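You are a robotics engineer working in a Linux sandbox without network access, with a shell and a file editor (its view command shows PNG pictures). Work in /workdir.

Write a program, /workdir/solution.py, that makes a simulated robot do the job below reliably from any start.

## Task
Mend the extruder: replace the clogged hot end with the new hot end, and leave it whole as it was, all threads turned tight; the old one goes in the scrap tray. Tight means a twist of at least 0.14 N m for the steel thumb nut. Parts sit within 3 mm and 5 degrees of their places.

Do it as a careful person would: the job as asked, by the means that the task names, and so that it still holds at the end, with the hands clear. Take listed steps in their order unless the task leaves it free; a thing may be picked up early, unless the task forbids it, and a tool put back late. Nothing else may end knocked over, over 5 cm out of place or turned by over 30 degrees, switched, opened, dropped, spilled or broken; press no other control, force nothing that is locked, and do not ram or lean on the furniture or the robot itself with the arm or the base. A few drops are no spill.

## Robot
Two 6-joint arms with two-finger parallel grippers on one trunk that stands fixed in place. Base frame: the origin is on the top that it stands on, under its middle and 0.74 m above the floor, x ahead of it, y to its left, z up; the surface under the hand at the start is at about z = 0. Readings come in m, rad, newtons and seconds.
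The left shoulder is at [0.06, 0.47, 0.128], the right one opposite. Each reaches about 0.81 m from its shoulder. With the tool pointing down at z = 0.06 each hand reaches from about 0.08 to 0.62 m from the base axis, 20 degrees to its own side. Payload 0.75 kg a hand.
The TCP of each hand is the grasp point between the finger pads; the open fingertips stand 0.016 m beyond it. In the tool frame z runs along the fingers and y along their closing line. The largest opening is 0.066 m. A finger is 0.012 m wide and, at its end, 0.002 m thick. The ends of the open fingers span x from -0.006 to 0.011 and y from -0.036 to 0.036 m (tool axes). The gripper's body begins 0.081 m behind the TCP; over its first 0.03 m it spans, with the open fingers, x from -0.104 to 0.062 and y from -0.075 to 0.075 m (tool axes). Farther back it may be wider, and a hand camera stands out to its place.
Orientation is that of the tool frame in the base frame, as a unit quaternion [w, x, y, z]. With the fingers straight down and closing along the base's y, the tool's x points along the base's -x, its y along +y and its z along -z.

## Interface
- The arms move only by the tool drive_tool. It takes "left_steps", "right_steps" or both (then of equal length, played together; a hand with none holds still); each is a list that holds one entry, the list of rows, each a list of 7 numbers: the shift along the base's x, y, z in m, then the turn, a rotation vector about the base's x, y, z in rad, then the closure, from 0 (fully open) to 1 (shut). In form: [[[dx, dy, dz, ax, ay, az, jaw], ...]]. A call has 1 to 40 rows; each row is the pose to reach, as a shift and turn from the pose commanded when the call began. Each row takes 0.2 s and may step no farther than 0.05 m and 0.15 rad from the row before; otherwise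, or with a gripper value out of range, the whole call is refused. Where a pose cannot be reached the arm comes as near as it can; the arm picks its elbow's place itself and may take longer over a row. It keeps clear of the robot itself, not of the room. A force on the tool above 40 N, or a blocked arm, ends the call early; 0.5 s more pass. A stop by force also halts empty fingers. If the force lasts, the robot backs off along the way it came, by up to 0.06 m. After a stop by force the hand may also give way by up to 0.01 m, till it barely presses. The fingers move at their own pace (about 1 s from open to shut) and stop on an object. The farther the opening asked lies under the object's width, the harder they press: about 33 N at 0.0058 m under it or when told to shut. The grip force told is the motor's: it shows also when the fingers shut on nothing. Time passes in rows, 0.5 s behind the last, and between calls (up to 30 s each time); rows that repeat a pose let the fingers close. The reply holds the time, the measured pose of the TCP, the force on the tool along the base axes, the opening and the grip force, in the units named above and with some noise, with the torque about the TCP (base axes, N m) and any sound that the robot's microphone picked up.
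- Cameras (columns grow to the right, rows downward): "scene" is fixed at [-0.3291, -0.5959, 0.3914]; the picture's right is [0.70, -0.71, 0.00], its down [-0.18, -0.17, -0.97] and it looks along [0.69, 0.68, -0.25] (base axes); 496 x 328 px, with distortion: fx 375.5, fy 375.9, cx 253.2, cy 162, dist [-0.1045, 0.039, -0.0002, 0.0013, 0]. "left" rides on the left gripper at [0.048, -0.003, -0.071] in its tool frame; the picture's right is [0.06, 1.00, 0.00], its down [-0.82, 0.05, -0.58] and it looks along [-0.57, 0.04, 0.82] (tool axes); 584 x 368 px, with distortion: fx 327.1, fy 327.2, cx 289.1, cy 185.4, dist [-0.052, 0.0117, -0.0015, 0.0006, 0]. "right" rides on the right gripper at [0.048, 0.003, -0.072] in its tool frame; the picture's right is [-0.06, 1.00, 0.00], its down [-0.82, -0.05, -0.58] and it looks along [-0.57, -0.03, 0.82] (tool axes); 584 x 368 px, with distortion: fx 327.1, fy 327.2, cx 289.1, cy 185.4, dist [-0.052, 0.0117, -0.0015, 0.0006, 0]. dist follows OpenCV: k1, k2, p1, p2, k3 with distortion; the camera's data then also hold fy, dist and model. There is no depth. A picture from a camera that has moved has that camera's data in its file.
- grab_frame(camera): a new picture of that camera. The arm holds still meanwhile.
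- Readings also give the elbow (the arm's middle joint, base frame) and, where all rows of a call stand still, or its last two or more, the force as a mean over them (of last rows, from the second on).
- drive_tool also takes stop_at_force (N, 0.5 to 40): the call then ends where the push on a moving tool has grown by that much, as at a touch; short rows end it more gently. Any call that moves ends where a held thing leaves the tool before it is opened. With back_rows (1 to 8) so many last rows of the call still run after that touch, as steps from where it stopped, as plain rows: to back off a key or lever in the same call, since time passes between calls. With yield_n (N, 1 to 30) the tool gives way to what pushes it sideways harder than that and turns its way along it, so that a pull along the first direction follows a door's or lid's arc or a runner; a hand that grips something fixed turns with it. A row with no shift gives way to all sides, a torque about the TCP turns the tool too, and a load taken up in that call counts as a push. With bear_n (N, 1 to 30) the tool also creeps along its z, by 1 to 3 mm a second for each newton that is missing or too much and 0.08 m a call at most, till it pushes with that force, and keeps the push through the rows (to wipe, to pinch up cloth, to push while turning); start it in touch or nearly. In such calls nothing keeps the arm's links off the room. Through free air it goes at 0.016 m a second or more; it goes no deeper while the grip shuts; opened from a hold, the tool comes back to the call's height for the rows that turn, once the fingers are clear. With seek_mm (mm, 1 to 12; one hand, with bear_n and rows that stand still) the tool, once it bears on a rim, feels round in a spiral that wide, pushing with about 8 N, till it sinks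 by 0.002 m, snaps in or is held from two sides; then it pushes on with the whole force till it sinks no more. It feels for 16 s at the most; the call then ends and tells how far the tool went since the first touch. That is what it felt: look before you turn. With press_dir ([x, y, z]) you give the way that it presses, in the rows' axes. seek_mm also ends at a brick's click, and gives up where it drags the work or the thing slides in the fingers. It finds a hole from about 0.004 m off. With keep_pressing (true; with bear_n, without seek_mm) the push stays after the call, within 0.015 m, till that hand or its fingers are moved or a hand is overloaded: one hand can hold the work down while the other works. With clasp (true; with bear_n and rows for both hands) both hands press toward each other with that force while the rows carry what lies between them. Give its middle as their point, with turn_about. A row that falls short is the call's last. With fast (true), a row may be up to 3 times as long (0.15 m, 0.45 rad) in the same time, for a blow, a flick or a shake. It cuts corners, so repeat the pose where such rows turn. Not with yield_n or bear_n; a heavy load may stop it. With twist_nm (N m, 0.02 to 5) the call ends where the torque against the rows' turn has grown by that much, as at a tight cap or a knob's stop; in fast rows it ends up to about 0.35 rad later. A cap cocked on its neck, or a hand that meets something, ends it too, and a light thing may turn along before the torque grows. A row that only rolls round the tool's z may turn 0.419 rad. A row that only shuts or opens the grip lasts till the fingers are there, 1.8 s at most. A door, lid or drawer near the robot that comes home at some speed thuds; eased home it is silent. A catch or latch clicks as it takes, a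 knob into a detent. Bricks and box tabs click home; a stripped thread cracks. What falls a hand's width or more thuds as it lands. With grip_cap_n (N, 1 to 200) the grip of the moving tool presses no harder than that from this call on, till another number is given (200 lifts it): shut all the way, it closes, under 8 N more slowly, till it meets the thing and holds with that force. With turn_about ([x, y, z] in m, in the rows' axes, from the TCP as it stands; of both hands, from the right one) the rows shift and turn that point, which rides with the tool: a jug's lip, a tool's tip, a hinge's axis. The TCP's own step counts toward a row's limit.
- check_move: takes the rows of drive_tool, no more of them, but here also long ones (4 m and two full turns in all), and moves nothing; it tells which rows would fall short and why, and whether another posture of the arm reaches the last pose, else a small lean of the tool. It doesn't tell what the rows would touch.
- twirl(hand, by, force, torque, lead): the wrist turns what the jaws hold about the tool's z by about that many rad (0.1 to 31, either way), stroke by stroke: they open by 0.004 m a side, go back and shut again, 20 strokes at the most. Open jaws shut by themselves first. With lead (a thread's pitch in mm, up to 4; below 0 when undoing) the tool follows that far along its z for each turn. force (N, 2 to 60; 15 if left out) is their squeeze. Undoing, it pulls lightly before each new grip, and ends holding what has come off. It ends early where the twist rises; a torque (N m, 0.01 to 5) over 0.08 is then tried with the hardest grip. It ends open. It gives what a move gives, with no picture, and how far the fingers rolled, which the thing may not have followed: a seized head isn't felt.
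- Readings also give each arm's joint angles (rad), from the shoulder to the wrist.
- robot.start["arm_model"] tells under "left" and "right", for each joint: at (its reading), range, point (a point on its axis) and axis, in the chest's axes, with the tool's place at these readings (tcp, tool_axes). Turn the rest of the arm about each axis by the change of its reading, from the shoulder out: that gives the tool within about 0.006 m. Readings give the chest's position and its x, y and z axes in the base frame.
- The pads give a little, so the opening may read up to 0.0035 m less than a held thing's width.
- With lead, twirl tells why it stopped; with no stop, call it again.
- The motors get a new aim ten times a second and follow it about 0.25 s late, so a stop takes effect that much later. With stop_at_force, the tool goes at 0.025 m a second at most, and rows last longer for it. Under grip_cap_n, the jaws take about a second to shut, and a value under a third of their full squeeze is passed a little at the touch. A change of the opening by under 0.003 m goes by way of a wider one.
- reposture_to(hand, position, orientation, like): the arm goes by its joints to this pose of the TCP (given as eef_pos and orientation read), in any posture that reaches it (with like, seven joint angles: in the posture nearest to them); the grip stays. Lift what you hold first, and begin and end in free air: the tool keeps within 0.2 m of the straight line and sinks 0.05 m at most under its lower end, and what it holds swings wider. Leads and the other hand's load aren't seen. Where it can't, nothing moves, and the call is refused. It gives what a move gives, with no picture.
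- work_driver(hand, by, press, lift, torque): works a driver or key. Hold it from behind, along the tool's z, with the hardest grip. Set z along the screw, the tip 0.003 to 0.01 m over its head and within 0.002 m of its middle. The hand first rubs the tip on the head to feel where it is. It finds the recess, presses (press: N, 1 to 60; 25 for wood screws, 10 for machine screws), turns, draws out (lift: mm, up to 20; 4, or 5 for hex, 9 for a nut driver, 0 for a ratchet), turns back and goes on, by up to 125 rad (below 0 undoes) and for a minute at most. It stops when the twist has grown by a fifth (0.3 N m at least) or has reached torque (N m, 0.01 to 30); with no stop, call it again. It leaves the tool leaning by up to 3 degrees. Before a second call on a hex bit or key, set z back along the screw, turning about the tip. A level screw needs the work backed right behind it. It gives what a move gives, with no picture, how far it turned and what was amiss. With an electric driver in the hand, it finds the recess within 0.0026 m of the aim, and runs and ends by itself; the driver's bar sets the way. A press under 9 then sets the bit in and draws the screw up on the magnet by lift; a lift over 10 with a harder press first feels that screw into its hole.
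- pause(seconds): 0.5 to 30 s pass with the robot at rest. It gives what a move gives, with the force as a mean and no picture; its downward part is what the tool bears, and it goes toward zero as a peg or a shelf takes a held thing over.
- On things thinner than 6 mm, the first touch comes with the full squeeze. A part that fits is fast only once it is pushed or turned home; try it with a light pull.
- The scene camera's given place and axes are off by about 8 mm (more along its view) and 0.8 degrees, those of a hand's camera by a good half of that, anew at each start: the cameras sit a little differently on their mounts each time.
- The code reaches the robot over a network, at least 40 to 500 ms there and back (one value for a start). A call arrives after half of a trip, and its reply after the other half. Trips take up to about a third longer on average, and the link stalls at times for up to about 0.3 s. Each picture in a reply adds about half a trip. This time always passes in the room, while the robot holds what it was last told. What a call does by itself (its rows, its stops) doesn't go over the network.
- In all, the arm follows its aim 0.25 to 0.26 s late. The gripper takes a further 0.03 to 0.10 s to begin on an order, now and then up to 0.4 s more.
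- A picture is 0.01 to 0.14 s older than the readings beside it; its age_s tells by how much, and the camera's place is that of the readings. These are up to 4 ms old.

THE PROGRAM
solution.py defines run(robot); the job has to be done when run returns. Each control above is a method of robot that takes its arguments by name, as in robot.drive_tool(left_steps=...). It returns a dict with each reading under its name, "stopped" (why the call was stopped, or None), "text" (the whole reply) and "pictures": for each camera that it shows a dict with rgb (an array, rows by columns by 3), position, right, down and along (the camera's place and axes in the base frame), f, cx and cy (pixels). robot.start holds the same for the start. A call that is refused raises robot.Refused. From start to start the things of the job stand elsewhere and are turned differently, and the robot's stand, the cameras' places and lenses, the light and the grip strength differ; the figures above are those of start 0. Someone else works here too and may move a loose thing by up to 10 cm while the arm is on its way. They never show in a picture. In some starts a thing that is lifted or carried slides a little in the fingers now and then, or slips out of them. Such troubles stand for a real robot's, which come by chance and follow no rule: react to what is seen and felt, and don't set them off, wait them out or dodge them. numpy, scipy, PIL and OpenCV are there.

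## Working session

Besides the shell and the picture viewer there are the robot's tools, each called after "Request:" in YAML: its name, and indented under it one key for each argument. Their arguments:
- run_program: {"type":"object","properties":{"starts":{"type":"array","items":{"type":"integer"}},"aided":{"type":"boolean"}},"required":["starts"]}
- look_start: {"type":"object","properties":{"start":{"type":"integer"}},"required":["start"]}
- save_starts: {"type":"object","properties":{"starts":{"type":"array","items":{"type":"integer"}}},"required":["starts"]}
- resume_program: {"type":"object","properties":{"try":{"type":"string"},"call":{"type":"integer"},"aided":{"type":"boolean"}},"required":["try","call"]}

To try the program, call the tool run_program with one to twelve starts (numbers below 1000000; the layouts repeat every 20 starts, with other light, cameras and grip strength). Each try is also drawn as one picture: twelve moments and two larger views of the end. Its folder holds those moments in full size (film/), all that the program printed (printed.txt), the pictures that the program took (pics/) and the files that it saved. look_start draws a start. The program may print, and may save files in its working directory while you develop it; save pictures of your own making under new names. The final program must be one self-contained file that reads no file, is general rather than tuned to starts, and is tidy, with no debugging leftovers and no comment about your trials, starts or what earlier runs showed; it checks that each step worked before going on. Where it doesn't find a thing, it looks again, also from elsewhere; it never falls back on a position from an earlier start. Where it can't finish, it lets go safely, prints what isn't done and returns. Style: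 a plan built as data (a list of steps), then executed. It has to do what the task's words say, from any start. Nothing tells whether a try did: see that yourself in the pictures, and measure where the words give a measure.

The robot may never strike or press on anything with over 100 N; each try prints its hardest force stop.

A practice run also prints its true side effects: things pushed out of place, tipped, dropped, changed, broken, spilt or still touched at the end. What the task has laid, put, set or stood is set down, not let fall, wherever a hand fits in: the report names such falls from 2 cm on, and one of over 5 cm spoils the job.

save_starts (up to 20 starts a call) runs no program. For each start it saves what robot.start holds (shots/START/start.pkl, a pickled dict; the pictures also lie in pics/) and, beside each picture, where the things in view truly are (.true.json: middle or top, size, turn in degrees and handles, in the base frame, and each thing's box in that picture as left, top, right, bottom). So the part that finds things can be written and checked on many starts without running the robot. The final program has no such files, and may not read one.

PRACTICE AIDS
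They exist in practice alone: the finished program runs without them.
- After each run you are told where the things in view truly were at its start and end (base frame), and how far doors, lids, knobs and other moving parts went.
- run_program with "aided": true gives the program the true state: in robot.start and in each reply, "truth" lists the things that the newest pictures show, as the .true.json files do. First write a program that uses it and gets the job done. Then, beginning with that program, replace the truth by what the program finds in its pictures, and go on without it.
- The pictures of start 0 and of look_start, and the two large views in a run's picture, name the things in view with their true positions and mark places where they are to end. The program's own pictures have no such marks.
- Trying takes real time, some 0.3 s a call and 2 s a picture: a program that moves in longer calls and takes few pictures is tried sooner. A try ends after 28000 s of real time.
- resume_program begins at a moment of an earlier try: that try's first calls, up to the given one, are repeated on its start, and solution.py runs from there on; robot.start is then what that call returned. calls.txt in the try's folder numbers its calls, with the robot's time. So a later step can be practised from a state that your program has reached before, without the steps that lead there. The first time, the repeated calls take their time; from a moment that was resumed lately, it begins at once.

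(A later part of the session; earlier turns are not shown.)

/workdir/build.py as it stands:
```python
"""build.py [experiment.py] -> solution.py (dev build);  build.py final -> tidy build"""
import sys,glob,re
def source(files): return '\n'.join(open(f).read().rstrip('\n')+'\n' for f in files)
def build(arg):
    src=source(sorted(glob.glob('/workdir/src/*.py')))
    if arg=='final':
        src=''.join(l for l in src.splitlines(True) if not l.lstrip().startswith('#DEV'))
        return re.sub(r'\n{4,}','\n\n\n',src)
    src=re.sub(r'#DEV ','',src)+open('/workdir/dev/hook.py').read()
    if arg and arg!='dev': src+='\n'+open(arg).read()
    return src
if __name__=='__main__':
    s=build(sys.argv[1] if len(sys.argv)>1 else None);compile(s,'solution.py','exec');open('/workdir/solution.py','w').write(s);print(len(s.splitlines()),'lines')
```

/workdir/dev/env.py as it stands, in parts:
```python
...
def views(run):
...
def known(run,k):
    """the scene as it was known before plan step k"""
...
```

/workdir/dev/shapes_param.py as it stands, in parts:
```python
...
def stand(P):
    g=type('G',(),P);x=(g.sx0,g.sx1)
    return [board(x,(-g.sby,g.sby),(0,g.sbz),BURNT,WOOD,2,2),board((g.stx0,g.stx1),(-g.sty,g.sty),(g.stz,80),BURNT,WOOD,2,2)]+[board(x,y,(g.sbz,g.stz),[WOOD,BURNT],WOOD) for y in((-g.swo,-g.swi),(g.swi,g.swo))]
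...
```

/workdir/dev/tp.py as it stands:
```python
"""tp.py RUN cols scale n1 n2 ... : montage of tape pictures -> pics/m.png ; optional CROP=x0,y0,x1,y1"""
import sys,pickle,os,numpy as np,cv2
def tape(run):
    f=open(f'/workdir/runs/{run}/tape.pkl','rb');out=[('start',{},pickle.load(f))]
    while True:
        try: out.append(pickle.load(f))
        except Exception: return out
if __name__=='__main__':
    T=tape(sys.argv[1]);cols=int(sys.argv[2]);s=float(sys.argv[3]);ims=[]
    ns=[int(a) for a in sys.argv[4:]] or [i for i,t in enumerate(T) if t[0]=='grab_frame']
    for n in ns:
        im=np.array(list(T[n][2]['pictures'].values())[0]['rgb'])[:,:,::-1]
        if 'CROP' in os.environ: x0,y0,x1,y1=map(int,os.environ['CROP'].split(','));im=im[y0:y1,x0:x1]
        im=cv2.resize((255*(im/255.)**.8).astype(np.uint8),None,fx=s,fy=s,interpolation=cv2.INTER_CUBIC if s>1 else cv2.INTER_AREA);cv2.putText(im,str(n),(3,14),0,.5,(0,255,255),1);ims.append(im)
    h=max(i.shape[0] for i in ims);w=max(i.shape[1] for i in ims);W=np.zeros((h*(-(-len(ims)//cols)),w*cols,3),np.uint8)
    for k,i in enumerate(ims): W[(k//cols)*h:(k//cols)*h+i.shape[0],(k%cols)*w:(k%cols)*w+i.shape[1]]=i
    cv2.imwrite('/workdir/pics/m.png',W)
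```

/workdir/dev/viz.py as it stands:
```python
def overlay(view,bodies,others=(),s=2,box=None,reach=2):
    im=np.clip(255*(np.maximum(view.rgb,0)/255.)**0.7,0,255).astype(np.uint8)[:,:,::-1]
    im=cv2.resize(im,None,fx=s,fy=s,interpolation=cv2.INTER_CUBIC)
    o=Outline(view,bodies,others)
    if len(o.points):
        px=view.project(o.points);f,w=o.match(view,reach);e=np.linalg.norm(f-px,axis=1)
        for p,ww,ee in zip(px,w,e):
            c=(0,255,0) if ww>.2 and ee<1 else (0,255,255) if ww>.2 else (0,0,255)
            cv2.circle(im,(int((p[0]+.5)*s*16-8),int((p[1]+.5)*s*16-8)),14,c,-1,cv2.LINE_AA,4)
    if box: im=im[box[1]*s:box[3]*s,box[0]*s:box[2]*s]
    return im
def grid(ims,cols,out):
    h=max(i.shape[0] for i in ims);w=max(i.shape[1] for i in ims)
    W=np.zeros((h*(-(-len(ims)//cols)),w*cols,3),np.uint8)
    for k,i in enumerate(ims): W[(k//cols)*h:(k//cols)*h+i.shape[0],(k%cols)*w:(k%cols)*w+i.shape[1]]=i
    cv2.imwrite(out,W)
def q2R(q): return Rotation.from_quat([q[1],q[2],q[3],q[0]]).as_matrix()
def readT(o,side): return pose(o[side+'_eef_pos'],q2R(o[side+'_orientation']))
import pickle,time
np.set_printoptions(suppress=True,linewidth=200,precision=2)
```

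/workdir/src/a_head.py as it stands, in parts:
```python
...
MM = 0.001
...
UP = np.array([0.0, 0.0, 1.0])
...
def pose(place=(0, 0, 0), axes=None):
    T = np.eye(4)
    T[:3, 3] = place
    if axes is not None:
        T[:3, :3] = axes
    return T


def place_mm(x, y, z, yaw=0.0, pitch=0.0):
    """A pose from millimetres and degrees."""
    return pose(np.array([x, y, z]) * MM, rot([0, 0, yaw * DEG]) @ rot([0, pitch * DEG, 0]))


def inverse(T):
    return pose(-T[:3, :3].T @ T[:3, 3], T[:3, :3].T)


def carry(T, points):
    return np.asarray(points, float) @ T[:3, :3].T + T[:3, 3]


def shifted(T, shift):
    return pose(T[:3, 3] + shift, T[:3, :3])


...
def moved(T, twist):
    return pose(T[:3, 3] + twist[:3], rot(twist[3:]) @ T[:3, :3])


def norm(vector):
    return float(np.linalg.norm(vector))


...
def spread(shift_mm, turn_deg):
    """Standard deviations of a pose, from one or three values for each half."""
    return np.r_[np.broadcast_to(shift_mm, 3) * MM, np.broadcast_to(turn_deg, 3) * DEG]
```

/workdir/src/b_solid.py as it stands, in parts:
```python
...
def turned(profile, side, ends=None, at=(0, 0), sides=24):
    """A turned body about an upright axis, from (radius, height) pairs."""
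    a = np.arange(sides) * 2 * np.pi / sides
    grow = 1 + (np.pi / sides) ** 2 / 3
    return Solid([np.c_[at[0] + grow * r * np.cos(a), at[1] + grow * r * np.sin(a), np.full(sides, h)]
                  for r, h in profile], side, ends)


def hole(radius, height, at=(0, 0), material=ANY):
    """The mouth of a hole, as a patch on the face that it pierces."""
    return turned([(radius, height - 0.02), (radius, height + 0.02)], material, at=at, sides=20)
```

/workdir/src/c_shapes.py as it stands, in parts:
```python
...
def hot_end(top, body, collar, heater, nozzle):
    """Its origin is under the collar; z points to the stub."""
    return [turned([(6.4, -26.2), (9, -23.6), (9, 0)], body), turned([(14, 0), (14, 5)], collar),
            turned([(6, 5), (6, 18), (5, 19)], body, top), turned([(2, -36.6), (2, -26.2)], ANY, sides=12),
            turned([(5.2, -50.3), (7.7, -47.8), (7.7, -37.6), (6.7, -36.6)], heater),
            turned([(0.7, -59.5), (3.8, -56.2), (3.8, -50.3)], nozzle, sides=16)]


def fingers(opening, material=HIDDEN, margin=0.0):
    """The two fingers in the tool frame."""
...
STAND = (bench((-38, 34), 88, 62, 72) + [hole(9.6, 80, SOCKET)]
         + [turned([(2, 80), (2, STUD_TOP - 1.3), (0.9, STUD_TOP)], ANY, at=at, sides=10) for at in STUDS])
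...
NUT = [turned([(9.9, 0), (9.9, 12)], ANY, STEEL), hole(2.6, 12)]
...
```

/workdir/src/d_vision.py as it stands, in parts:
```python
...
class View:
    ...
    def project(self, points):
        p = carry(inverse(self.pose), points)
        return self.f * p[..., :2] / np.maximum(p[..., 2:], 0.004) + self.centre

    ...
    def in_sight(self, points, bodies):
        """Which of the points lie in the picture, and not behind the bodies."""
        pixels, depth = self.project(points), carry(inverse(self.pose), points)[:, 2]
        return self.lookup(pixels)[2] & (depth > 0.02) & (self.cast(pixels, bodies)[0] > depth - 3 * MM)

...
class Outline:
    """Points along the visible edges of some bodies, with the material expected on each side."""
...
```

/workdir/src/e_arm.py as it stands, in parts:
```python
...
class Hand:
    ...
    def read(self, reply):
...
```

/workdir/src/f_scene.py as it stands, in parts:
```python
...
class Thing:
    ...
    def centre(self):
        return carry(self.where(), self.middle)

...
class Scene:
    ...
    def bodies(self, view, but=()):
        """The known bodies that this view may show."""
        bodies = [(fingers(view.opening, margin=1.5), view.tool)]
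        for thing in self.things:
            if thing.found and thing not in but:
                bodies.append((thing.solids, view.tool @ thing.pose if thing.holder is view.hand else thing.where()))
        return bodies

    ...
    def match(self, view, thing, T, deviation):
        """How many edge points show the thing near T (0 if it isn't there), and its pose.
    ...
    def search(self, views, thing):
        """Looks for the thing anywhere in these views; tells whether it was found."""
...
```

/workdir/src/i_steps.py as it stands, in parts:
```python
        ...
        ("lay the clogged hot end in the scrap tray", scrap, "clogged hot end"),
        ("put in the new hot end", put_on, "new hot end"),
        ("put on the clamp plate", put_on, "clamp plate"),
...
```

```bash
cd /workdir && cat > dev/t.py <<'E'
exec(open('/workdir/dev/env.py').read())
ims=[]
for run,n in (('019_start32',351),('019_start20',375),('019_start36',377)):
    get,ns=views(run);n=max(m for m in ns if m<=n);v=get(n);S=place_mm(-10,0,80)
    c=v.project(S[:3,3]).astype(int);print(run,n,carry(inverse(S),v.pose[:3,3])/MM)
    M=hot_end(WHITE,ANY,STEEL,HEATER,BRASS)[:3]+[hole(1.7,19,material=BORE),turned([(13.99,4.99),(13.99,5.01)],PALE)]
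    ims.append(overlay(v,[(M,S)],[(STAND,np.eye(4))],s=5,box=(c[0]-52,c[1]-65,c[0]+52,c[1]+50)))
    ims.append(overlay(v,[(NUT,pose([1,1,1]))],[],s=5,box=(c[0]-52,c[1]-65,c[0]+52,c[1]+50)))
grid(ims[::2]+ims[1::2],3,'pics/m.png')
E
OMP_NUM_THREADS=1 python dev/t.py
```

```text
019_start32 351 [-88.18  27.97 106.49]
019_start20 375 [-89.46 -27.94 110.4 ]
019_start36 377 [-97.05 -27.1  113.6 ]
```

View /workdir/pics/m.png

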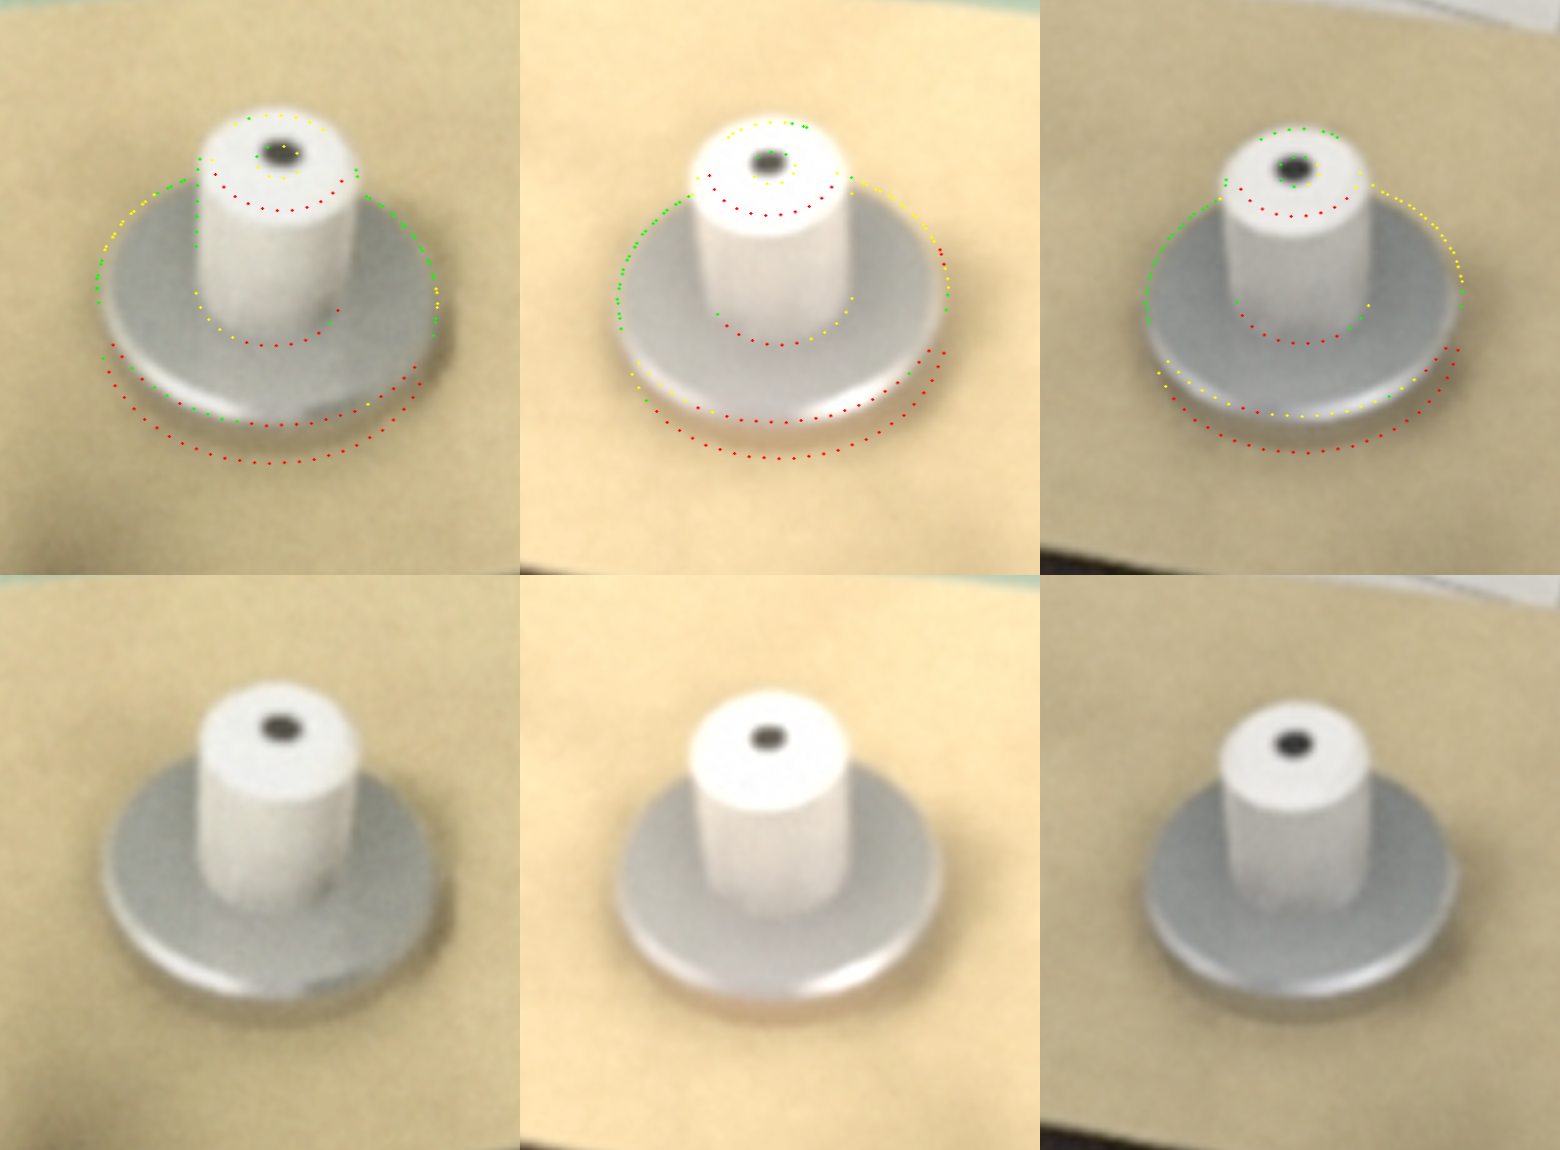

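```bash
cd /workdir && cat > dev/hotfit.py <<'E'
exec(open('/workdir/dev/env.py').read())
from scipy.optimize import least_squares
from scipy.sparse import lil_matrix
import re
note=lambda *a:None
NAMES='cr ct cb sr st tr bore br bb bc hr ht hb'.split()
P0=np.array([14,5,0,6,19,5,1.7,9,-26.2,6.4,7.7,-36.6,-50.3])
def model(p,top=WHITE,body=WHITE,collar=STEEL):
    cr,ct,cb,sr,st,tr,bore,br,bb,bc,hr,ht,hb=p
    return [turned([(bc,bb),(br,bb+2.6),(br,cb)],body),turned([(cr,cb),(cr,ct)],collar),turned([(sr,ct),(sr,st-1),(tr,st)],body,top),turned([(2,ht),(2,bb)],ANY,sides=12),
      turned([(hr-2.5,hb),(hr,hb+2.5),(hr,ht-1),(hr-1,ht)],HEATER),turned([(.7,-59.5),(3.8,-56.2),(3.8,hb)],BRASS,sides=16),hole(bore,st,material=BORE)]
E=[]
for run in ['019_start%d'%s for s in (32,20,27,29,33,36)]:
    get,ns=views(run);sc=known(run,9);p=sc.parts['new hot end'];L=open(f'/workdir/runs/{run}/log.txt').read()
    n9=int(re.search(r'put in the new hot end (\d+)',L).group(1));first=int(re.search(r'#(\d+) pic \w+\n(stand.*\n)?match new hot end',L[L.index('put in the new hot end'):]).group(1))
    V=[]
    for n in [m for m in ns if 45<m<=first]:
        v=get(n);v.hand=sc.hands[list(sc.tape[n][2]['pictures'])[0]=='left']
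        if v.opening<.06 or norm(v.pose[:3,3]-p.centre())>.3: continue
        others=sc.bodies(v,[p])
        if v.in_sight(carry(p.pose,p.points[::20]),others).mean()<.6: continue
        c,T=sc.match(v,p,p.pose,spread([2,2,1],[1,1,3]))
        if c>30: V.append((v,others,T))
    if len(V)>=2: E.append((run,V[-1][2],V[-6:],False))
    m=re.search(r'lowered[^\n]*\n(?:[^\n]*\n)*? #(\d+) pic',L[L.index('put in the new hot end'):])
    v=get(int(m.group(1)));E.append((run,p.seat,[(v,[(STAND,np.eye(4)),(fingers(v.opening,margin=1.5),v.tool)],None)],True))
print([(e[0][-2:],[v[0].n for v in e[2]]) for e in E])
nv=sum(len(e[2]) for e in E);x=np.zeros(len(P0)+6*len(E)+3*nv)
def poses(x):
    out=[];k=len(P0)+6*len(E)
    for i,(run,T,V,seat) in enumerate(E):
        t=x[len(P0)+6*i:][:6]*(spread([.4,.4,.05],[.1,.1,.1]) if seat else spread([2,2,.5],[.5,.5,3]));T=moved(T if seat else shifted(T,(13.96*MM-T[2,3])*UP),t)
        for v,o,_ in V: out.append((v,o,shifted(T,x[k:k+3]*(.2 if seat else .4)*MM)));k+=3
    return out
for reach in (3,2,2):
    M=model(P0+x[:len(P0)]*.5);D=[]
    for v,o,T in poses(x):
        ol=Outline(v,[(M,T)],o);f,w=ol.match(v,reach);k=w>.2;D.append((ol.source[k],ol.normals[k],f[k],w[k]))
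    def res(x):
        M=model(P0+x[:len(P0)]*.5);r=[]
        for (v,o,T),(src,n,f,w) in zip(poses(x),D):
            pts=np.zeros((len(src),3))
            for s in range(len(M)):
                k=src[:,1]==s;e=M[s].corners[M[s].edges[src[k,2].astype(int)]];pts[k]=e[:,0]+src[k,3:]*(e[:,1]-e[:,0])
            r.append(((f-v.project(carry(T,pts)))*n).sum(1)*np.sqrt(w)/1.)
        return np.r_[np.hstack(r),x]
    r=least_squares(res,x,loss='soft_l1',f_scale=.7,max_nfev=8);x=r.x;sd=np.sqrt(np.diag(np.linalg.inv(r.jac.T@r.jac)))[:len(P0)]*.5
    print(' '.join('%s %.2f(%.2f)'%a for a in zip(NAMES,P0+x[:len(P0)]*.5,sd)),'rms',np.sqrt((r.fun**2).mean()).round(2))
E
time OMP_NUM_THREADS=1 python dev/hotfit.py
```

```text
[('32', [266, 307]), ('32', [351]), ('20', [375]), ('27', [364]), ('29', [353]), ('33', [135, 230, 258, 263, 308]), ('33', [360]), ('36', [136, 252, 296]), ('36', [377])]
cr 13.40(0.07) ct 5.04(0.18) cb -0.23(0.19) sr 5.90(0.04) st 19.05(0.17) tr 4.94(0.14) bore 1.43(0.06) br 8.90(0.06) bb -25.77(0.20) bc 6.93(0.38) hr 7.64(0.09) ht -36.10(0.23) hb -50.24(0.21) rms 0.77
cr 13.40(0.06) ct 4.88(0.18) cb -0.08(0.18) sr 5.92(0.04) st 19.00(0.17) tr 4.94(0.14) bore 1.47(0.07) br 8.91(0.06) bb -25.89(0.19) bc 6.77(0.29) hr 7.67(0.09) ht -36.10(0.21) hb -50.19(0.20) rms 0.58
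cr 13.38(0.06) ct 4.83(0.19) cb 0.01(0.19) sr 5.92(0.04) st 18.92(0.17) tr 4.99(0.14) bore 1.46(0.07) br 8.88(0.06) bb -25.90(0.19) bc 6.71(0.29) hr 7.65(0.09) ht -36.17(0.21) hb -50.18(0.19) rms 0.61
real	0m59.799s
user	0m59.369s
sys	0m1.199s
```

```bash
cd /workdir && sed -n '/===== put on the motor/,$p' runs/019_start29/log.txt | grep -v "creep" | cut -c1-150 | head -90
```

```text
===== put on the motor unit 396
off seat motor unit [-258.89  -97.72  -91.18    0.      0.27   30.07]
best grip motor unit right [-252.21  -93.91   41.79 -173.84  -46.69    0.41] 2
travel right [-252.01  -93.86   86.79] (14, np.float64(0.144))
 #397 915s drive r 31  F [0.3, -0.2, -1.0] Tz 0.0 w 0.066 0.0  
 #398 pic right
match motor unit 398 [-0.04  0.36 -0.16 -0.01 -0.07 -0.01] sd [0.07 0.08 0.18 0.13 0.12 0.08] share 0.90 289 alike 0.90
 #399 918s drive r 2  F [0.0, 0.3, -0.4] Tz -0.01 w 0.05 0.2  
   settle [ 1.92 -1.24 -3.58 -0.8  -0.34  0.16]
 #400 919s drive r 4  F [-0.6, 3.3, -0.9] Tz 0.03 w 0.05 0.1  
   settle [-0.62  0.73  2.08  0.55  0.37 -0.31]
 #401 921s drive r 4  F [0.5, -0.2, -0.8] Tz -0.01 w 0.05 0.1  
 #402 922s drive r 4  F [-0.9, 2.2, -1.7] Tz 0.07 w 0.05 0.0  
 #403 924s drive r 4  F [-0.6, 0.4, -1.5] Tz 0.02 w 0.05 0.1  
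 #404 926s drive r 4  F [-0.7, 1.7, -2.7] Tz 0.03 w 0.05 0.1  
 #405 928s drive r 4  F [-0.9, 0.3, 0.2] Tz 0.02 w 0.05 0.0  
   settle [-0.03  0.25 -6.14  0.11 -0.19  0.14]
 #406 929s drive r 4  F [-1.0, 3.6, -0.3] Tz 0.03 w 0.05 0.0  
   settle [ 0.35 -1.33 -2.54 -0.3   0.07  0.3 ]
 #407 931s drive r 4  F [-0.3, 2.8, 0.4] Tz -0.02 w 0.05 0.1  
   settle [-0.51  0.08 -0.41  0.33 -0.11  0.16]
 #408 933s drive r 2  F [-1.0, 4.4, -2.0] Tz 0.02 w 0.0 26.6  
TROUBLE put_on the fingers haven't got the motor unit
 #409 934s drive r 1  F [-1.4, 6.2, -1.5] Tz 0.02 w 0.0 26.1  
 #410 936s drive r 2  F [1.6, -3.2, -0.8] Tz -0.04 w 0.025 0.0  
 #411 939s drive r 9  F [-0.5, -1.9, -1.9] Tz 0.04 w 0.025 0.0  
off seat motor unit [-258.9   -97.37  -91.33   -0.02    0.2    30.06]
best grip motor unit right [-252.27  -93.56   41.64  173.82   46.67   -0.31] 2
travel right [-252.13  -93.5    86.64] (1, np.float64(0.087))
 #412 941s drive r 4  F [-0.6, 5.0, -1.0] Tz 0.01 w 0.025 0.0  
 #413 943s drive r 2  F [0.6, 0.6, 0.0] Tz -0.02 w 0.0655 0.0  
 #414 pic right
match motor unit 414 [-2.   -1.78  0.02 -0.43  0.05 -0.9 ] sd [1.23 2.04 1.49 2.23 1.78 1.05] share 0.11 35 alike 0.45
guess motor unit 414 0.48 [-274.39  -52.77   -0.     -0.     -0.   -165.  ]
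match motor unit 414 [-13.02   5.55   0.62   0.     0.28  13.94] sd [0.2  0.19 0.35 0.3  0.6  0.13] share 0.69 162 alike 0.80
best grip motor unit right [-293.87  -50.89   41.66   44.9  -174.02   -0.06] 2
travel right [-293.65  -50.87   86.66] (52, np.float64(0.261))
 #415 956s drive r 40  F [1.4, -5.5, -4.3] Tz -0.01 w 0.0655 0.0  
 #416 960s drive r 15  F [0.2, -2.0, -2.3] Tz 0.0 w 0.0655 0.1  
 #417 pic right
match motor unit 417 [ 0.96  0.08  2.75 -2.99  3.72 -0.19] sd [0.12 0.19 0.38 0.27 0.22 0.12] share 0.55 214 alike 0.77
 #418 963s drive r 2  F [-0.1, 0.3, -1.6] Tz -0.01 w 0.0495 0.2  
   settle [ 5.19  2.66  2.12 -2.79  4.13 -0.51]
 #419 964s drive r 4  F [-0.5, -0.2, -1.8] Tz -0.01 w 0.0495 0.1  
   settle [-1.25 -1.77  0.02 -0.2  -0.19  0.17]
 #420 966s drive r 4  F [-0.6, 3.8, -1.2] Tz 0.05 w 0.0495 0.2  
   settle [ 1.45 -0.51  0.08  0.11 -0.47  0.17]
 #421 968s drive r 4  F [-1.5, 3.0, -0.8] Tz 0.01 w 0.0495 0.1  
   settle [-0.35  0.33  0.66  0.12  0.    0.29]
 #422 970s drive r 4  F [-0.5, 0.1, -0.7] Tz -0.01 w 0.0495 0.0  
 #423 971s drive r 4  F [-0.9, 5.0, -0.2] Tz -0.03 w 0.0495 0.0  
 #424 973s drive r 4  F [-1.3, 0.9, -0.7] Tz 0.02 w 0.0495 0.0  
 #425 975s drive r 4  F [0.2, -1.1, -0.9] Tz -0.04 w 0.0495 0.1  
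 #426 977s drive r 4  F [-1.0, 1.8, -0.3] Tz 0.05 w 0.0495 0.0  
 #427 978s drive r 4  F [0.4, 0.5, -2.7] Tz -0.02 w 0.0495 0.1  
   settle [-0.66  1.92 -1.87  0.22  0.04 -0.09]
 #428 980s drive r 4  F [0.2, 1.1, -0.8] Tz -0.01 w 0.0495 0.1  
   settle [-0.29  1.03 -1.38 -0.13  0.07  0.06]
 #429 982s drive r 4  F [-0.8, 2.5, -1.2] Tz 0.03 w 0.0495 0.1  
   settle [-0.04  0.93  0.84 -0.16  0.19 -0.04]
 #430 983s drive r 4  F [0.0, -0.2, -2.1] Tz 0.0 w 0.0495 0.1  
   settle [ 0.3   0.46 -0.89 -0.35  0.02  0.08]
 #431 985s drive r 2  F [0.2, 1.2, -0.5] Tz 0.01 w 0.0345 32.4  
 #432 986s drive r 4  F [-1.0, 4.7, -3.3] Tz 0.0 w 0.0345 33.5  
 #433 988s drive r 4  F [0.4, -4.1, -4.2] Tz 0.03 w 0.0345 32.9  
 #434 990s drive r 4  F [-0.3, 1.2, -1.8] Tz 0.02 w 0.0345 32.9  
 #435 992s drive r 4  F [2.1, -4.6, -3.4] Tz 0.06 w 0.0345 33.3  
 #436 pic right
match motor unit 436 [-0.97  0.39  2.48 -0.19  1.17 -0.19] sd [0.17 0.14 0.29 0.22 0.26 0.09] share 0.49 218 alike 0.72
match motor unit 436 [-0.08  0.63  0.91  1.01  7.02  0.19] sd [0.35 0.18 0.58 0.47 0.48 0.14] share 0.47 212 alike 0.73
match motor unit 436 [-1.08  0.35  2.67 -0.21 -5.67 -0.17] sd [0.15 0.13 0.26 0.2  0.24 0.09] share 0.50 223 alike 0.74
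in hand motor unit [-1.05  0.56  3.66  0.11  1.36 -0.24]
travel right [  9.61   0.61 169.94] (44, np.float64(0.22))
 #437 1003s drive r 40  F [-3.9, -8.5, -6.1] Tz -0.04 w 0.0345 32.8  
 #438 1005s drive r 7  F [3.2, 5.0, -0.2] Tz 0.02 w 0.0345 32.6  
 #439 pic right
stand right [ 0.12 -0.2   0.23  0.12  0.27 -0.03] sd [0.09 0.31 0.32 0.36 0.17 0.08] 0.97 251
match motor unit 439 [-0.5  -0.22  0.9  -0.11  0.6  -0.04] sd [0.17 0.15 0.27 0.21 0.28 0.11] share 0.28 123 alike 0.69
match motor unit 439 [-0.21 -0.09  0.39 -0.08  7.24 -0.04] sd [0.17 0.15 0.26 0.21 0.27 0.12] share 0.30 135 alike 0.68
match motor unit 439 [-0.69 -0.36  1.23 -0.27 -6.15 -0.06] sd [0.16 0.14 0.25 0.2  0.27 0.11] share 0.28 123 alike 0.67
match motor unit 439 [-0.89 -0.48  1.59 -0.36  1.08 -0.11] sd [0.16 0.12 0.25 0.19 0.27 0.11] share 0.27 120 alike 0.67
match motor unit 439 [-0.07 -0.03  0.12 -0.13  0.09 -0.03] sd [0.16 0.11 0.24 0.19 0.26 0.11] share 0.27 120 alike 0.68
match motor unit 439 [-0.89 -0.51  0.91 -0.02  9.48 -1.8 ] sd [0.16 0.17 0.22 0.22 0.45 0.23] share 0.28 120 alike 0.69
match motor unit 439 [ 0.09 -0.02  0.35 -0.24  3.42  1.63] sd [0.16 0.14 0.24 0.19 0.26 0.11] share 0.28 122 alike 0.68
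match motor unit 439 [-2.58 -0.36  3.24 -0.96 -4.3  -1.71] sd [0.28 0.19 0.34 0.31 0.51 0.36] share 0.20 90 alike 0.63
match motor unit 439 [ 0.7   0.13 -0.42  0.52 -4.45  1.69] sd [0.26 0.15 0.29 0.22 0.45 0.12] share 0.26 111 alike 0.66
match motor unit 439 [-4.05  0.04 -0.46 -0.11  0.46  0.15] sd [0.41 0.86 0.82 0.8  3.51 0.6 ] share 0.14 45 alike 0.56
match motor unit 439 [0.06 0.01 0.06 0.04 0.62 0.03] sd [0.39 0.45 0.57 0.47 3.28 0.48] share 0.15 47 alike 0.56
match motor unit 439 [-9.27  0.11 -3.08 -0.03  4.55 -0.03] sd [0.11 0.24 0.19 0.43 0.17 0.16] share 0.24 106 alike 0.46
match motor unit 439 [-0.01 -0.    0.01 -0.1   0.02 -0.03] sd [0.11 0.22 0.18 0.47 0.17 0.17] share 0.24 104 alike 0.46
```

```bash
cd /workdir && wc -l src/*.py && cat src/a_head.py src/b_solid.py src/c_shapes.py
```

```text
   94 src/a_head.py
   87 src/b_solid.py
   85 src/c_shapes.py
  233 src/d_vision.py
  328 src/e_arm.py
  287 src/f_scene.py
  189 src/g_way.py
  133 src/h_looking.py
  457 src/i_steps.py
 1893 total
"""Replaces the clogged hot end of the extruder and puts the extruder together again.

The job is a list of steps (PLAN, at the end of this file).  Every part is found by fitting
a model of its edges to the pictures of the hand cameras.  The same fits tell how the hands
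truly stand, which the joint readings give only roughly.
"""
from copy import copy
from functools import lru_cache, partial

import cv2
import numpy as np
from scipy.spatial.transform import Rotation

MM = 0.001
DEG = np.pi / 180
UP = np.array([0.0, 0.0, 1.0])


# ---------------------------------------------------------------- poses (4 x 4 matrices)

def rot(vector):
    return cv2.Rodrigues(np.array(vector, float))[0]


def rotvec(matrix):
    return Rotation.from_matrix(matrix).as_rotvec()


def square(axes):
    """The rotation whose columns are nearest to these three axes."""
    u, _, vt = np.linalg.svd(np.array(axes, float).T)
    return u @ vt


def pose(place=(0, 0, 0), axes=None):
    T = np.eye(4)
    T[:3, 3] = place
    if axes is not None:
        T[:3, :3] = axes
    return T


def place_mm(x, y, z, yaw=0.0, pitch=0.0):
    """A pose from millimetres and degrees."""
    return pose(np.array([x, y, z]) * MM, rot([0, 0, yaw * DEG]) @ rot([0, pitch * DEG, 0]))


def inverse(T):
    return pose(-T[:3, :3].T @ T[:3, 3], T[:3, :3].T)


def carry(T, points):
    return np.asarray(points, float) @ T[:3, :3].T + T[:3, 3]


def shifted(T, shift):
    return pose(T[:3, 3] + shift, T[:3, :3])


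def nudge(twist, centre):
    """The motion that turns by twist[3:] about centre and shifts by twist[:3]."""
    R = rot(twist[3:])
    return pose(centre - R @ centre + twist[:3], R)


def between(A, B):
    """Shift and turn, along the base axes, that lead from pose A to pose B."""
    return np.r_[B[:3, 3] - A[:3, 3], rotvec(B[:3, :3] @ A[:3, :3].T)]


def moved(T, twist):
    return pose(T[:3, 3] + twist[:3], rot(twist[3:]) @ T[:3, :3])


def norm(vector):
    return float(np.linalg.norm(vector))


def unit(vector):
    return np.asarray(vector, float) / max(norm(vector), 1e-12)


def heading(vector):
    return float(np.arctan2(vector[1], vector[0]))


def wrap(angle):
    return (angle + np.pi) % (2 * np.pi) - np.pi


def spread(shift_mm, turn_deg):
    """Standard deviations of a pose, from one or three values for each half."""
    return np.r_[np.broadcast_to(shift_mm, 3) * MM, np.broadcast_to(turn_deg, 3) * DEG]


# ---------------------------------------------------------------- shapes (given in mm)

(TABLE, WOOD, BURNT, ORANGE, BLACK, STEEL, WHITE, PALE, BORE, HEATER, BLUE, BRASS, RED, SOOT, FINGER,
 ANY, HIDDEN) = range(17)


class Solid:
    """A convex body, lofted through rings of points."""

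    def __init__(self, rings, side, ends=None):
        rings = np.asarray(rings, float) * MM
        k, n, _ = rings.shape
        self.rings, self.corners = rings, rings.reshape(-1, 3)
        index = np.arange(k * n).reshape(k, n)
        after = np.roll(index, -1, 1)
        quads = np.stack([index[:-1], after[:-1], after[1:], index[1:]], -1).reshape(-1, 4)
        q = self.corners[quads]
        caps = [np.cross(r - r.mean(0), np.roll(r, -1, 0) - r.mean(0)).sum(0) for r in rings[[0, -1]]]
        normals = np.vstack([np.cross(q[:, 2] - q[:, 0], q[:, 3] - q[:, 1]), caps])
        centres = np.vstack([q.mean(1), rings[[0, -1]].mean(1)])
        normals *= np.sign(((centres - self.corners.mean(0)) * normals).sum(1))[:, None]
        self.normals = normals / np.linalg.norm(normals, axis=1)[:, None]
        self.offsets = (self.normals * centres).sum(1)
        ends = side if ends is None else ends
        self.material = np.r_[np.resize(side, (k - 1) * n), ends, ends]
        face = index[:-1]
        stack = np.vstack([np.full(n, (k - 1) * n), face, np.full(n, (k - 1) * n + 1)])
        self.edges = np.c_[np.r_[index.ravel(), face.ravel()], np.r_[after.ravel(), index[1:].ravel()]]
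        self.edge_faces = np.c_[np.r_[stack[:-1].ravel(), face.ravel()],
                                np.r_[stack[1:].ravel(), np.roll(face, 1, 1).ravel()]]

    def entry(self, eye, rays):
        """For each ray, how far along it the body begins (inf if it misses) and the material there."""
        gap = self.offsets - self.normals @ eye
        rate = rays @ self.normals.T
        with np.errstate(divide="ignore", invalid="ignore"):
            t = gap / rate
        enter = np.where(rate < 0, t, -np.inf)
        near = enter.max(1)
        far = np.where(rate >= 0, t, np.inf).min(1)
        return np.where((near < far) & (far > 0), near, np.inf), self.material[enter.argmax(1)]

    def gap(self, points):
        """A lower bound of each point's distance from the body."""
        return (points @ self.normals.T - self.offsets).max(1)

    def skin(self, spacing):
        """Points all over the surface."""
        middles = np.broadcast_to(self.rings.mean(1, keepdims=True), self.rings.shape)
        rings, points = [middles[0], *self.rings, middles[-1]], []
        for low, high in zip(rings, rings[1:]):
            for ring in np.linspace(low, high, 2 + int(np.linalg.norm(high - low, axis=1).max() / spacing)):
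                after = np.roll(ring, -1, 0)
                points += list(np.linspace(ring, after, 2 + int(np.linalg.norm(after - ring, axis=1).max() / spacing)))
        return np.vstack(points)


def cloud(solids, spacing):
    """Points on the surfaces of the solids, about so far apart; of close neighbours the outermost is kept."""
    points = np.vstack([solid.skin(spacing) for solid in solids])
    points = points[np.argsort(-np.linalg.norm(points - points.mean(0), axis=1))]
    return points[np.unique(np.rint(points / spacing), axis=0, return_index=True)[1]]


def board(x, y, z, side, ends=None, corner=0.0, steps=4):
    """A box over three ranges; its upright edges may be rounded."""
    points = []
    for i, (sx, sy) in enumerate([(1, 1), (0, 1), (0, 0), (1, 0)]):
        centre = np.array([x[sx] - (2 * sx - 1) * corner, y[sy] - (2 * sy - 1) * corner])
        for a in np.linspace(i, i + 1, steps if corner else 1) * np.pi / 2:
            points.append(centre + corner * np.array([np.cos(a), np.sin(a)]))
    return Solid([[[*p, h] for p in points] for h in z], side, ends)


def turned(profile, side, ends=None, at=(0, 0), sides=24):
    """A turned body about an upright axis, from (radius, height) pairs."""
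    a = np.arange(sides) * 2 * np.pi / sides
    grow = 1 + (np.pi / sides) ** 2 / 3
    return Solid([np.c_[at[0] + grow * r * np.cos(a), at[1] + grow * r * np.sin(a), np.full(sides, h)]
                  for r, h in profile], side, ends)


def hole(radius, height, at=(0, 0), material=ANY):
    """The mouth of a hole, as a patch on the face that it pierces."""
    return turned([(radius, height - 0.02), (radius, height + 0.02)], material, at=at, sides=20)



def chamfered(x, half, z, cut, material):
    """A bar along x with its four long edges cut."""
    ring = [(-half, z[0] + cut), (cut - half, z[0]), (half - cut, z[0]), (half, z[0] + cut),
            (half, z[1] - cut), (half - cut, z[1]), (cut - half, z[1]), (-half, z[1] - cut)]
    return Solid([[[end, *p] for p in ring] for end in x], material)


def bench(x, foot, inner, outer):
    """A plywood bench, 80 mm high, of a foot, two walls and a top."""
    return ([board(x, (-foot, foot), (0, 4), BURNT, WOOD, 2, 2), board(x, (-outer, outer), (70, 80), BURNT, WOOD, 2, 2)]
            + [board(x, y, (4, 70), [WOOD, BURNT], WOOD) for y in ((-outer, -inner), (inner, outer))])


def hot_end(top, body, collar, heater, nozzle):
    """Its origin is under the collar; z points to the stub."""
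    return [turned([(6.4, -26.2), (9, -23.6), (9, 0)], body), turned([(14, 0), (14, 5)], collar),
            turned([(6, 5), (6, 18), (5, 19)], body, top), turned([(2, -36.6), (2, -26.2)], ANY, sides=12),
            turned([(5.2, -50.3), (7.7, -47.8), (7.7, -37.6), (6.7, -36.6)], heater),
            turned([(0.7, -59.5), (3.8, -56.2), (3.8, -50.3)], nozzle, sides=16)]


def fingers(opening, material=HIDDEN, margin=0.0):
    """The two fingers in the tool frame."""
    h, m, solids = opening / 2 / MM, margin, []
    for s in (-1, 1):
        rings = [[(front + m, s * (h + inner - m), z), (back - m, s * (h + inner - m), z),
                  (back - m, s * (h + outer + m), z), (front + m, s * (h + outer + m), z)]
                 for front, back, inner, outer, z in ((19.5, -21.4, 5.5, 26.3, -40), (8.4, -1.5, -0.07, 1.57, 15.4 + m))]
        solids += [Solid(rings, material),
                   board((-40, 23), sorted((s * (h + 8), s * (h + 60))), (-70, -36), HIDDEN)]
    return solids


def leaflet(ends):
    """The wedge that the leaning leaflet takes up; its foot lies along y."""
    side = [(0, 0), (LEAFLET_DEPTH, 0), (LEAFLET_DEPTH, LEAFLET_HEIGHT), (LEAFLET_DEPTH - 8, LEAFLET_HEIGHT)]
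    return [Solid([[(x, y, z) for x, z in side] for y in ends], HIDDEN)]


STUDS = [(2, -52), (2, 52)]
SOCKET = (-10, 0)
STUD_TOP = 107.5
STAND = (bench((-38, 34), 88, 62, 72) + [hole(9.6, 80, SOCKET)]
         + [turned([(2, 80), (2, STUD_TOP - 1.3), (0.9, STUD_TOP)], ANY, at=at, sides=10) for at in STUDS])
RACK = bench((-22, 22), 61, 35, 45) + [hole(9.6, 80, (0, y)) for y in (-20, 20)]
TRAY = ([board((-72, 72), (-52, 52), (0, 4), RED, corner=10)]
        + [board((-65, 65), y, (4, 35), RED) for y in ((-55, -50), (50, 55))]
        + [board(x, (-45, 45), (4, 35), RED) for x in ((-75, -70), (70, 75))]
        + [turned([(8, 4), (8, 35)], RED, at=(x, y), sides=8) for x in (-65, 65) for y in (-45, 45)])
PLATE = [board((-27, 27), (-64, 64), (0, 12), ORANGE, corner=3), hole(7, 12, (-8, 0)),
         *(hole(2.6, 12, (4, y)) for _, y in STUDS)]
KNOB = (-10, 0, 49.5)
MOTOR = [board((-24, 26), (-64, 64), (0, 6), BLACK, corner=3), board((-20, 0), (-17, 17), (6, 42), BLACK),
         *(chamfered(x, 17.5, (7, 41.7), 3, m) for x, m in (((0, 6), STEEL), ((6, 21), BLACK), ((21, 27), STEEL))),
         turned([(3.9, 42), (3.9, KNOB[2] - 1), (2.9, KNOB[2])], BLUE, at=KNOB[:2], sides=16),
         board((-27.5, -20), (-16, 16), (17.5, 34), HIDDEN)]
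NUT = [turned([(9.9, 0), (9.9, 12)], ANY, STEEL), hole(2.6, 12)]
NEW_HOT_END = hot_end(WHITE, WHITE, STEEL, HEATER, BRASS) + [hole(1.7, 19, material=BORE)]
SHADED_HOT_END = hot_end(PALE, ANY, ANY, HEATER, BRASS) + [hole(1.7, 19, material=BORE)]
OLD_HOT_END = hot_end(SOOT, SOOT, SOOT, SOOT, SOOT)
LEAFLET_WIDTH, LEAFLET_DEPTH, LEAFLET_HEIGHT = 420, 193, 265
TRUNK = [turned([(52, 0), (52, 55), (34, 118)], HIDDEN, sides=12),
         Solid([np.array([[-25, -22, 0], [25, -22, 0], [25, 22, 0], [-25, 22, 0]]) + [x, 0, z]
                for x, z in ((0, 100), (-190, 500))], HIDDEN)]
TABLE_TOP = [board((-900, 900), (-900, 900), (-20, 0), TABLE)]
ARM_FOOT = [turned([(115, 0), (115, 30)], HIDDEN, sides=12), turned([(75, 30), (75, 170)], HIDDEN, sides=12)]

# Colours are ranges of (brightness, red - green, blue - green), as logarithms and less the table's own.
TABLE_TINT = (4.9, -0.15, -0.18)
COLOURS = {TABLE: ((-0.8, -0.06, -0.06), (0.3, 0.05, 0.05)),
           WOOD: ((-1.0, 0.22, -0.35), (0.4, 0.42, -0.08)),
           BURNT: ((-2.5, 0.15, -0.13), (-1.1, 0.5, 0.2)),
           ORANGE: ((-1.0, 0.6, -1.2), (0.2, 1.0, -0.38)),
           BLACK: ((-2.2, 0.08, 0.05), (-0.62, 0.25, 0.25)),
           STEEL: ((-0.6, 0.08, 0.03), (0.7, 0.25, 0.2)),
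           WHITE: ((-0.1, 0.12, 0.05), (0.8, 0.26, 0.18)),
           PALE: ((-1.4, 0.07, -0.03), (0.8, 0.26, 0.2)),
           HEATER: ((-1.1, 0.51, -1.2), (0.2, 0.9, -0.38)),
           BLUE: ((-1.0, -0.7, 0.45), (0.1, -0.1, 1.0)),
           BRASS: ((-1.2, 0.25, -1.3), (0.3, 0.6, -0.4)),
           RED: ((-1.3, 0.7, -0.2), (0.1, 1.4, 0.15)),
           SOOT: ((-2.5, 0.1, -0.3), (-0.5, 0.6, 0.2)),
           FINGER: ((-2.5, 0.05, -0.05), (-0.6, 0.25, 0.2))}
```

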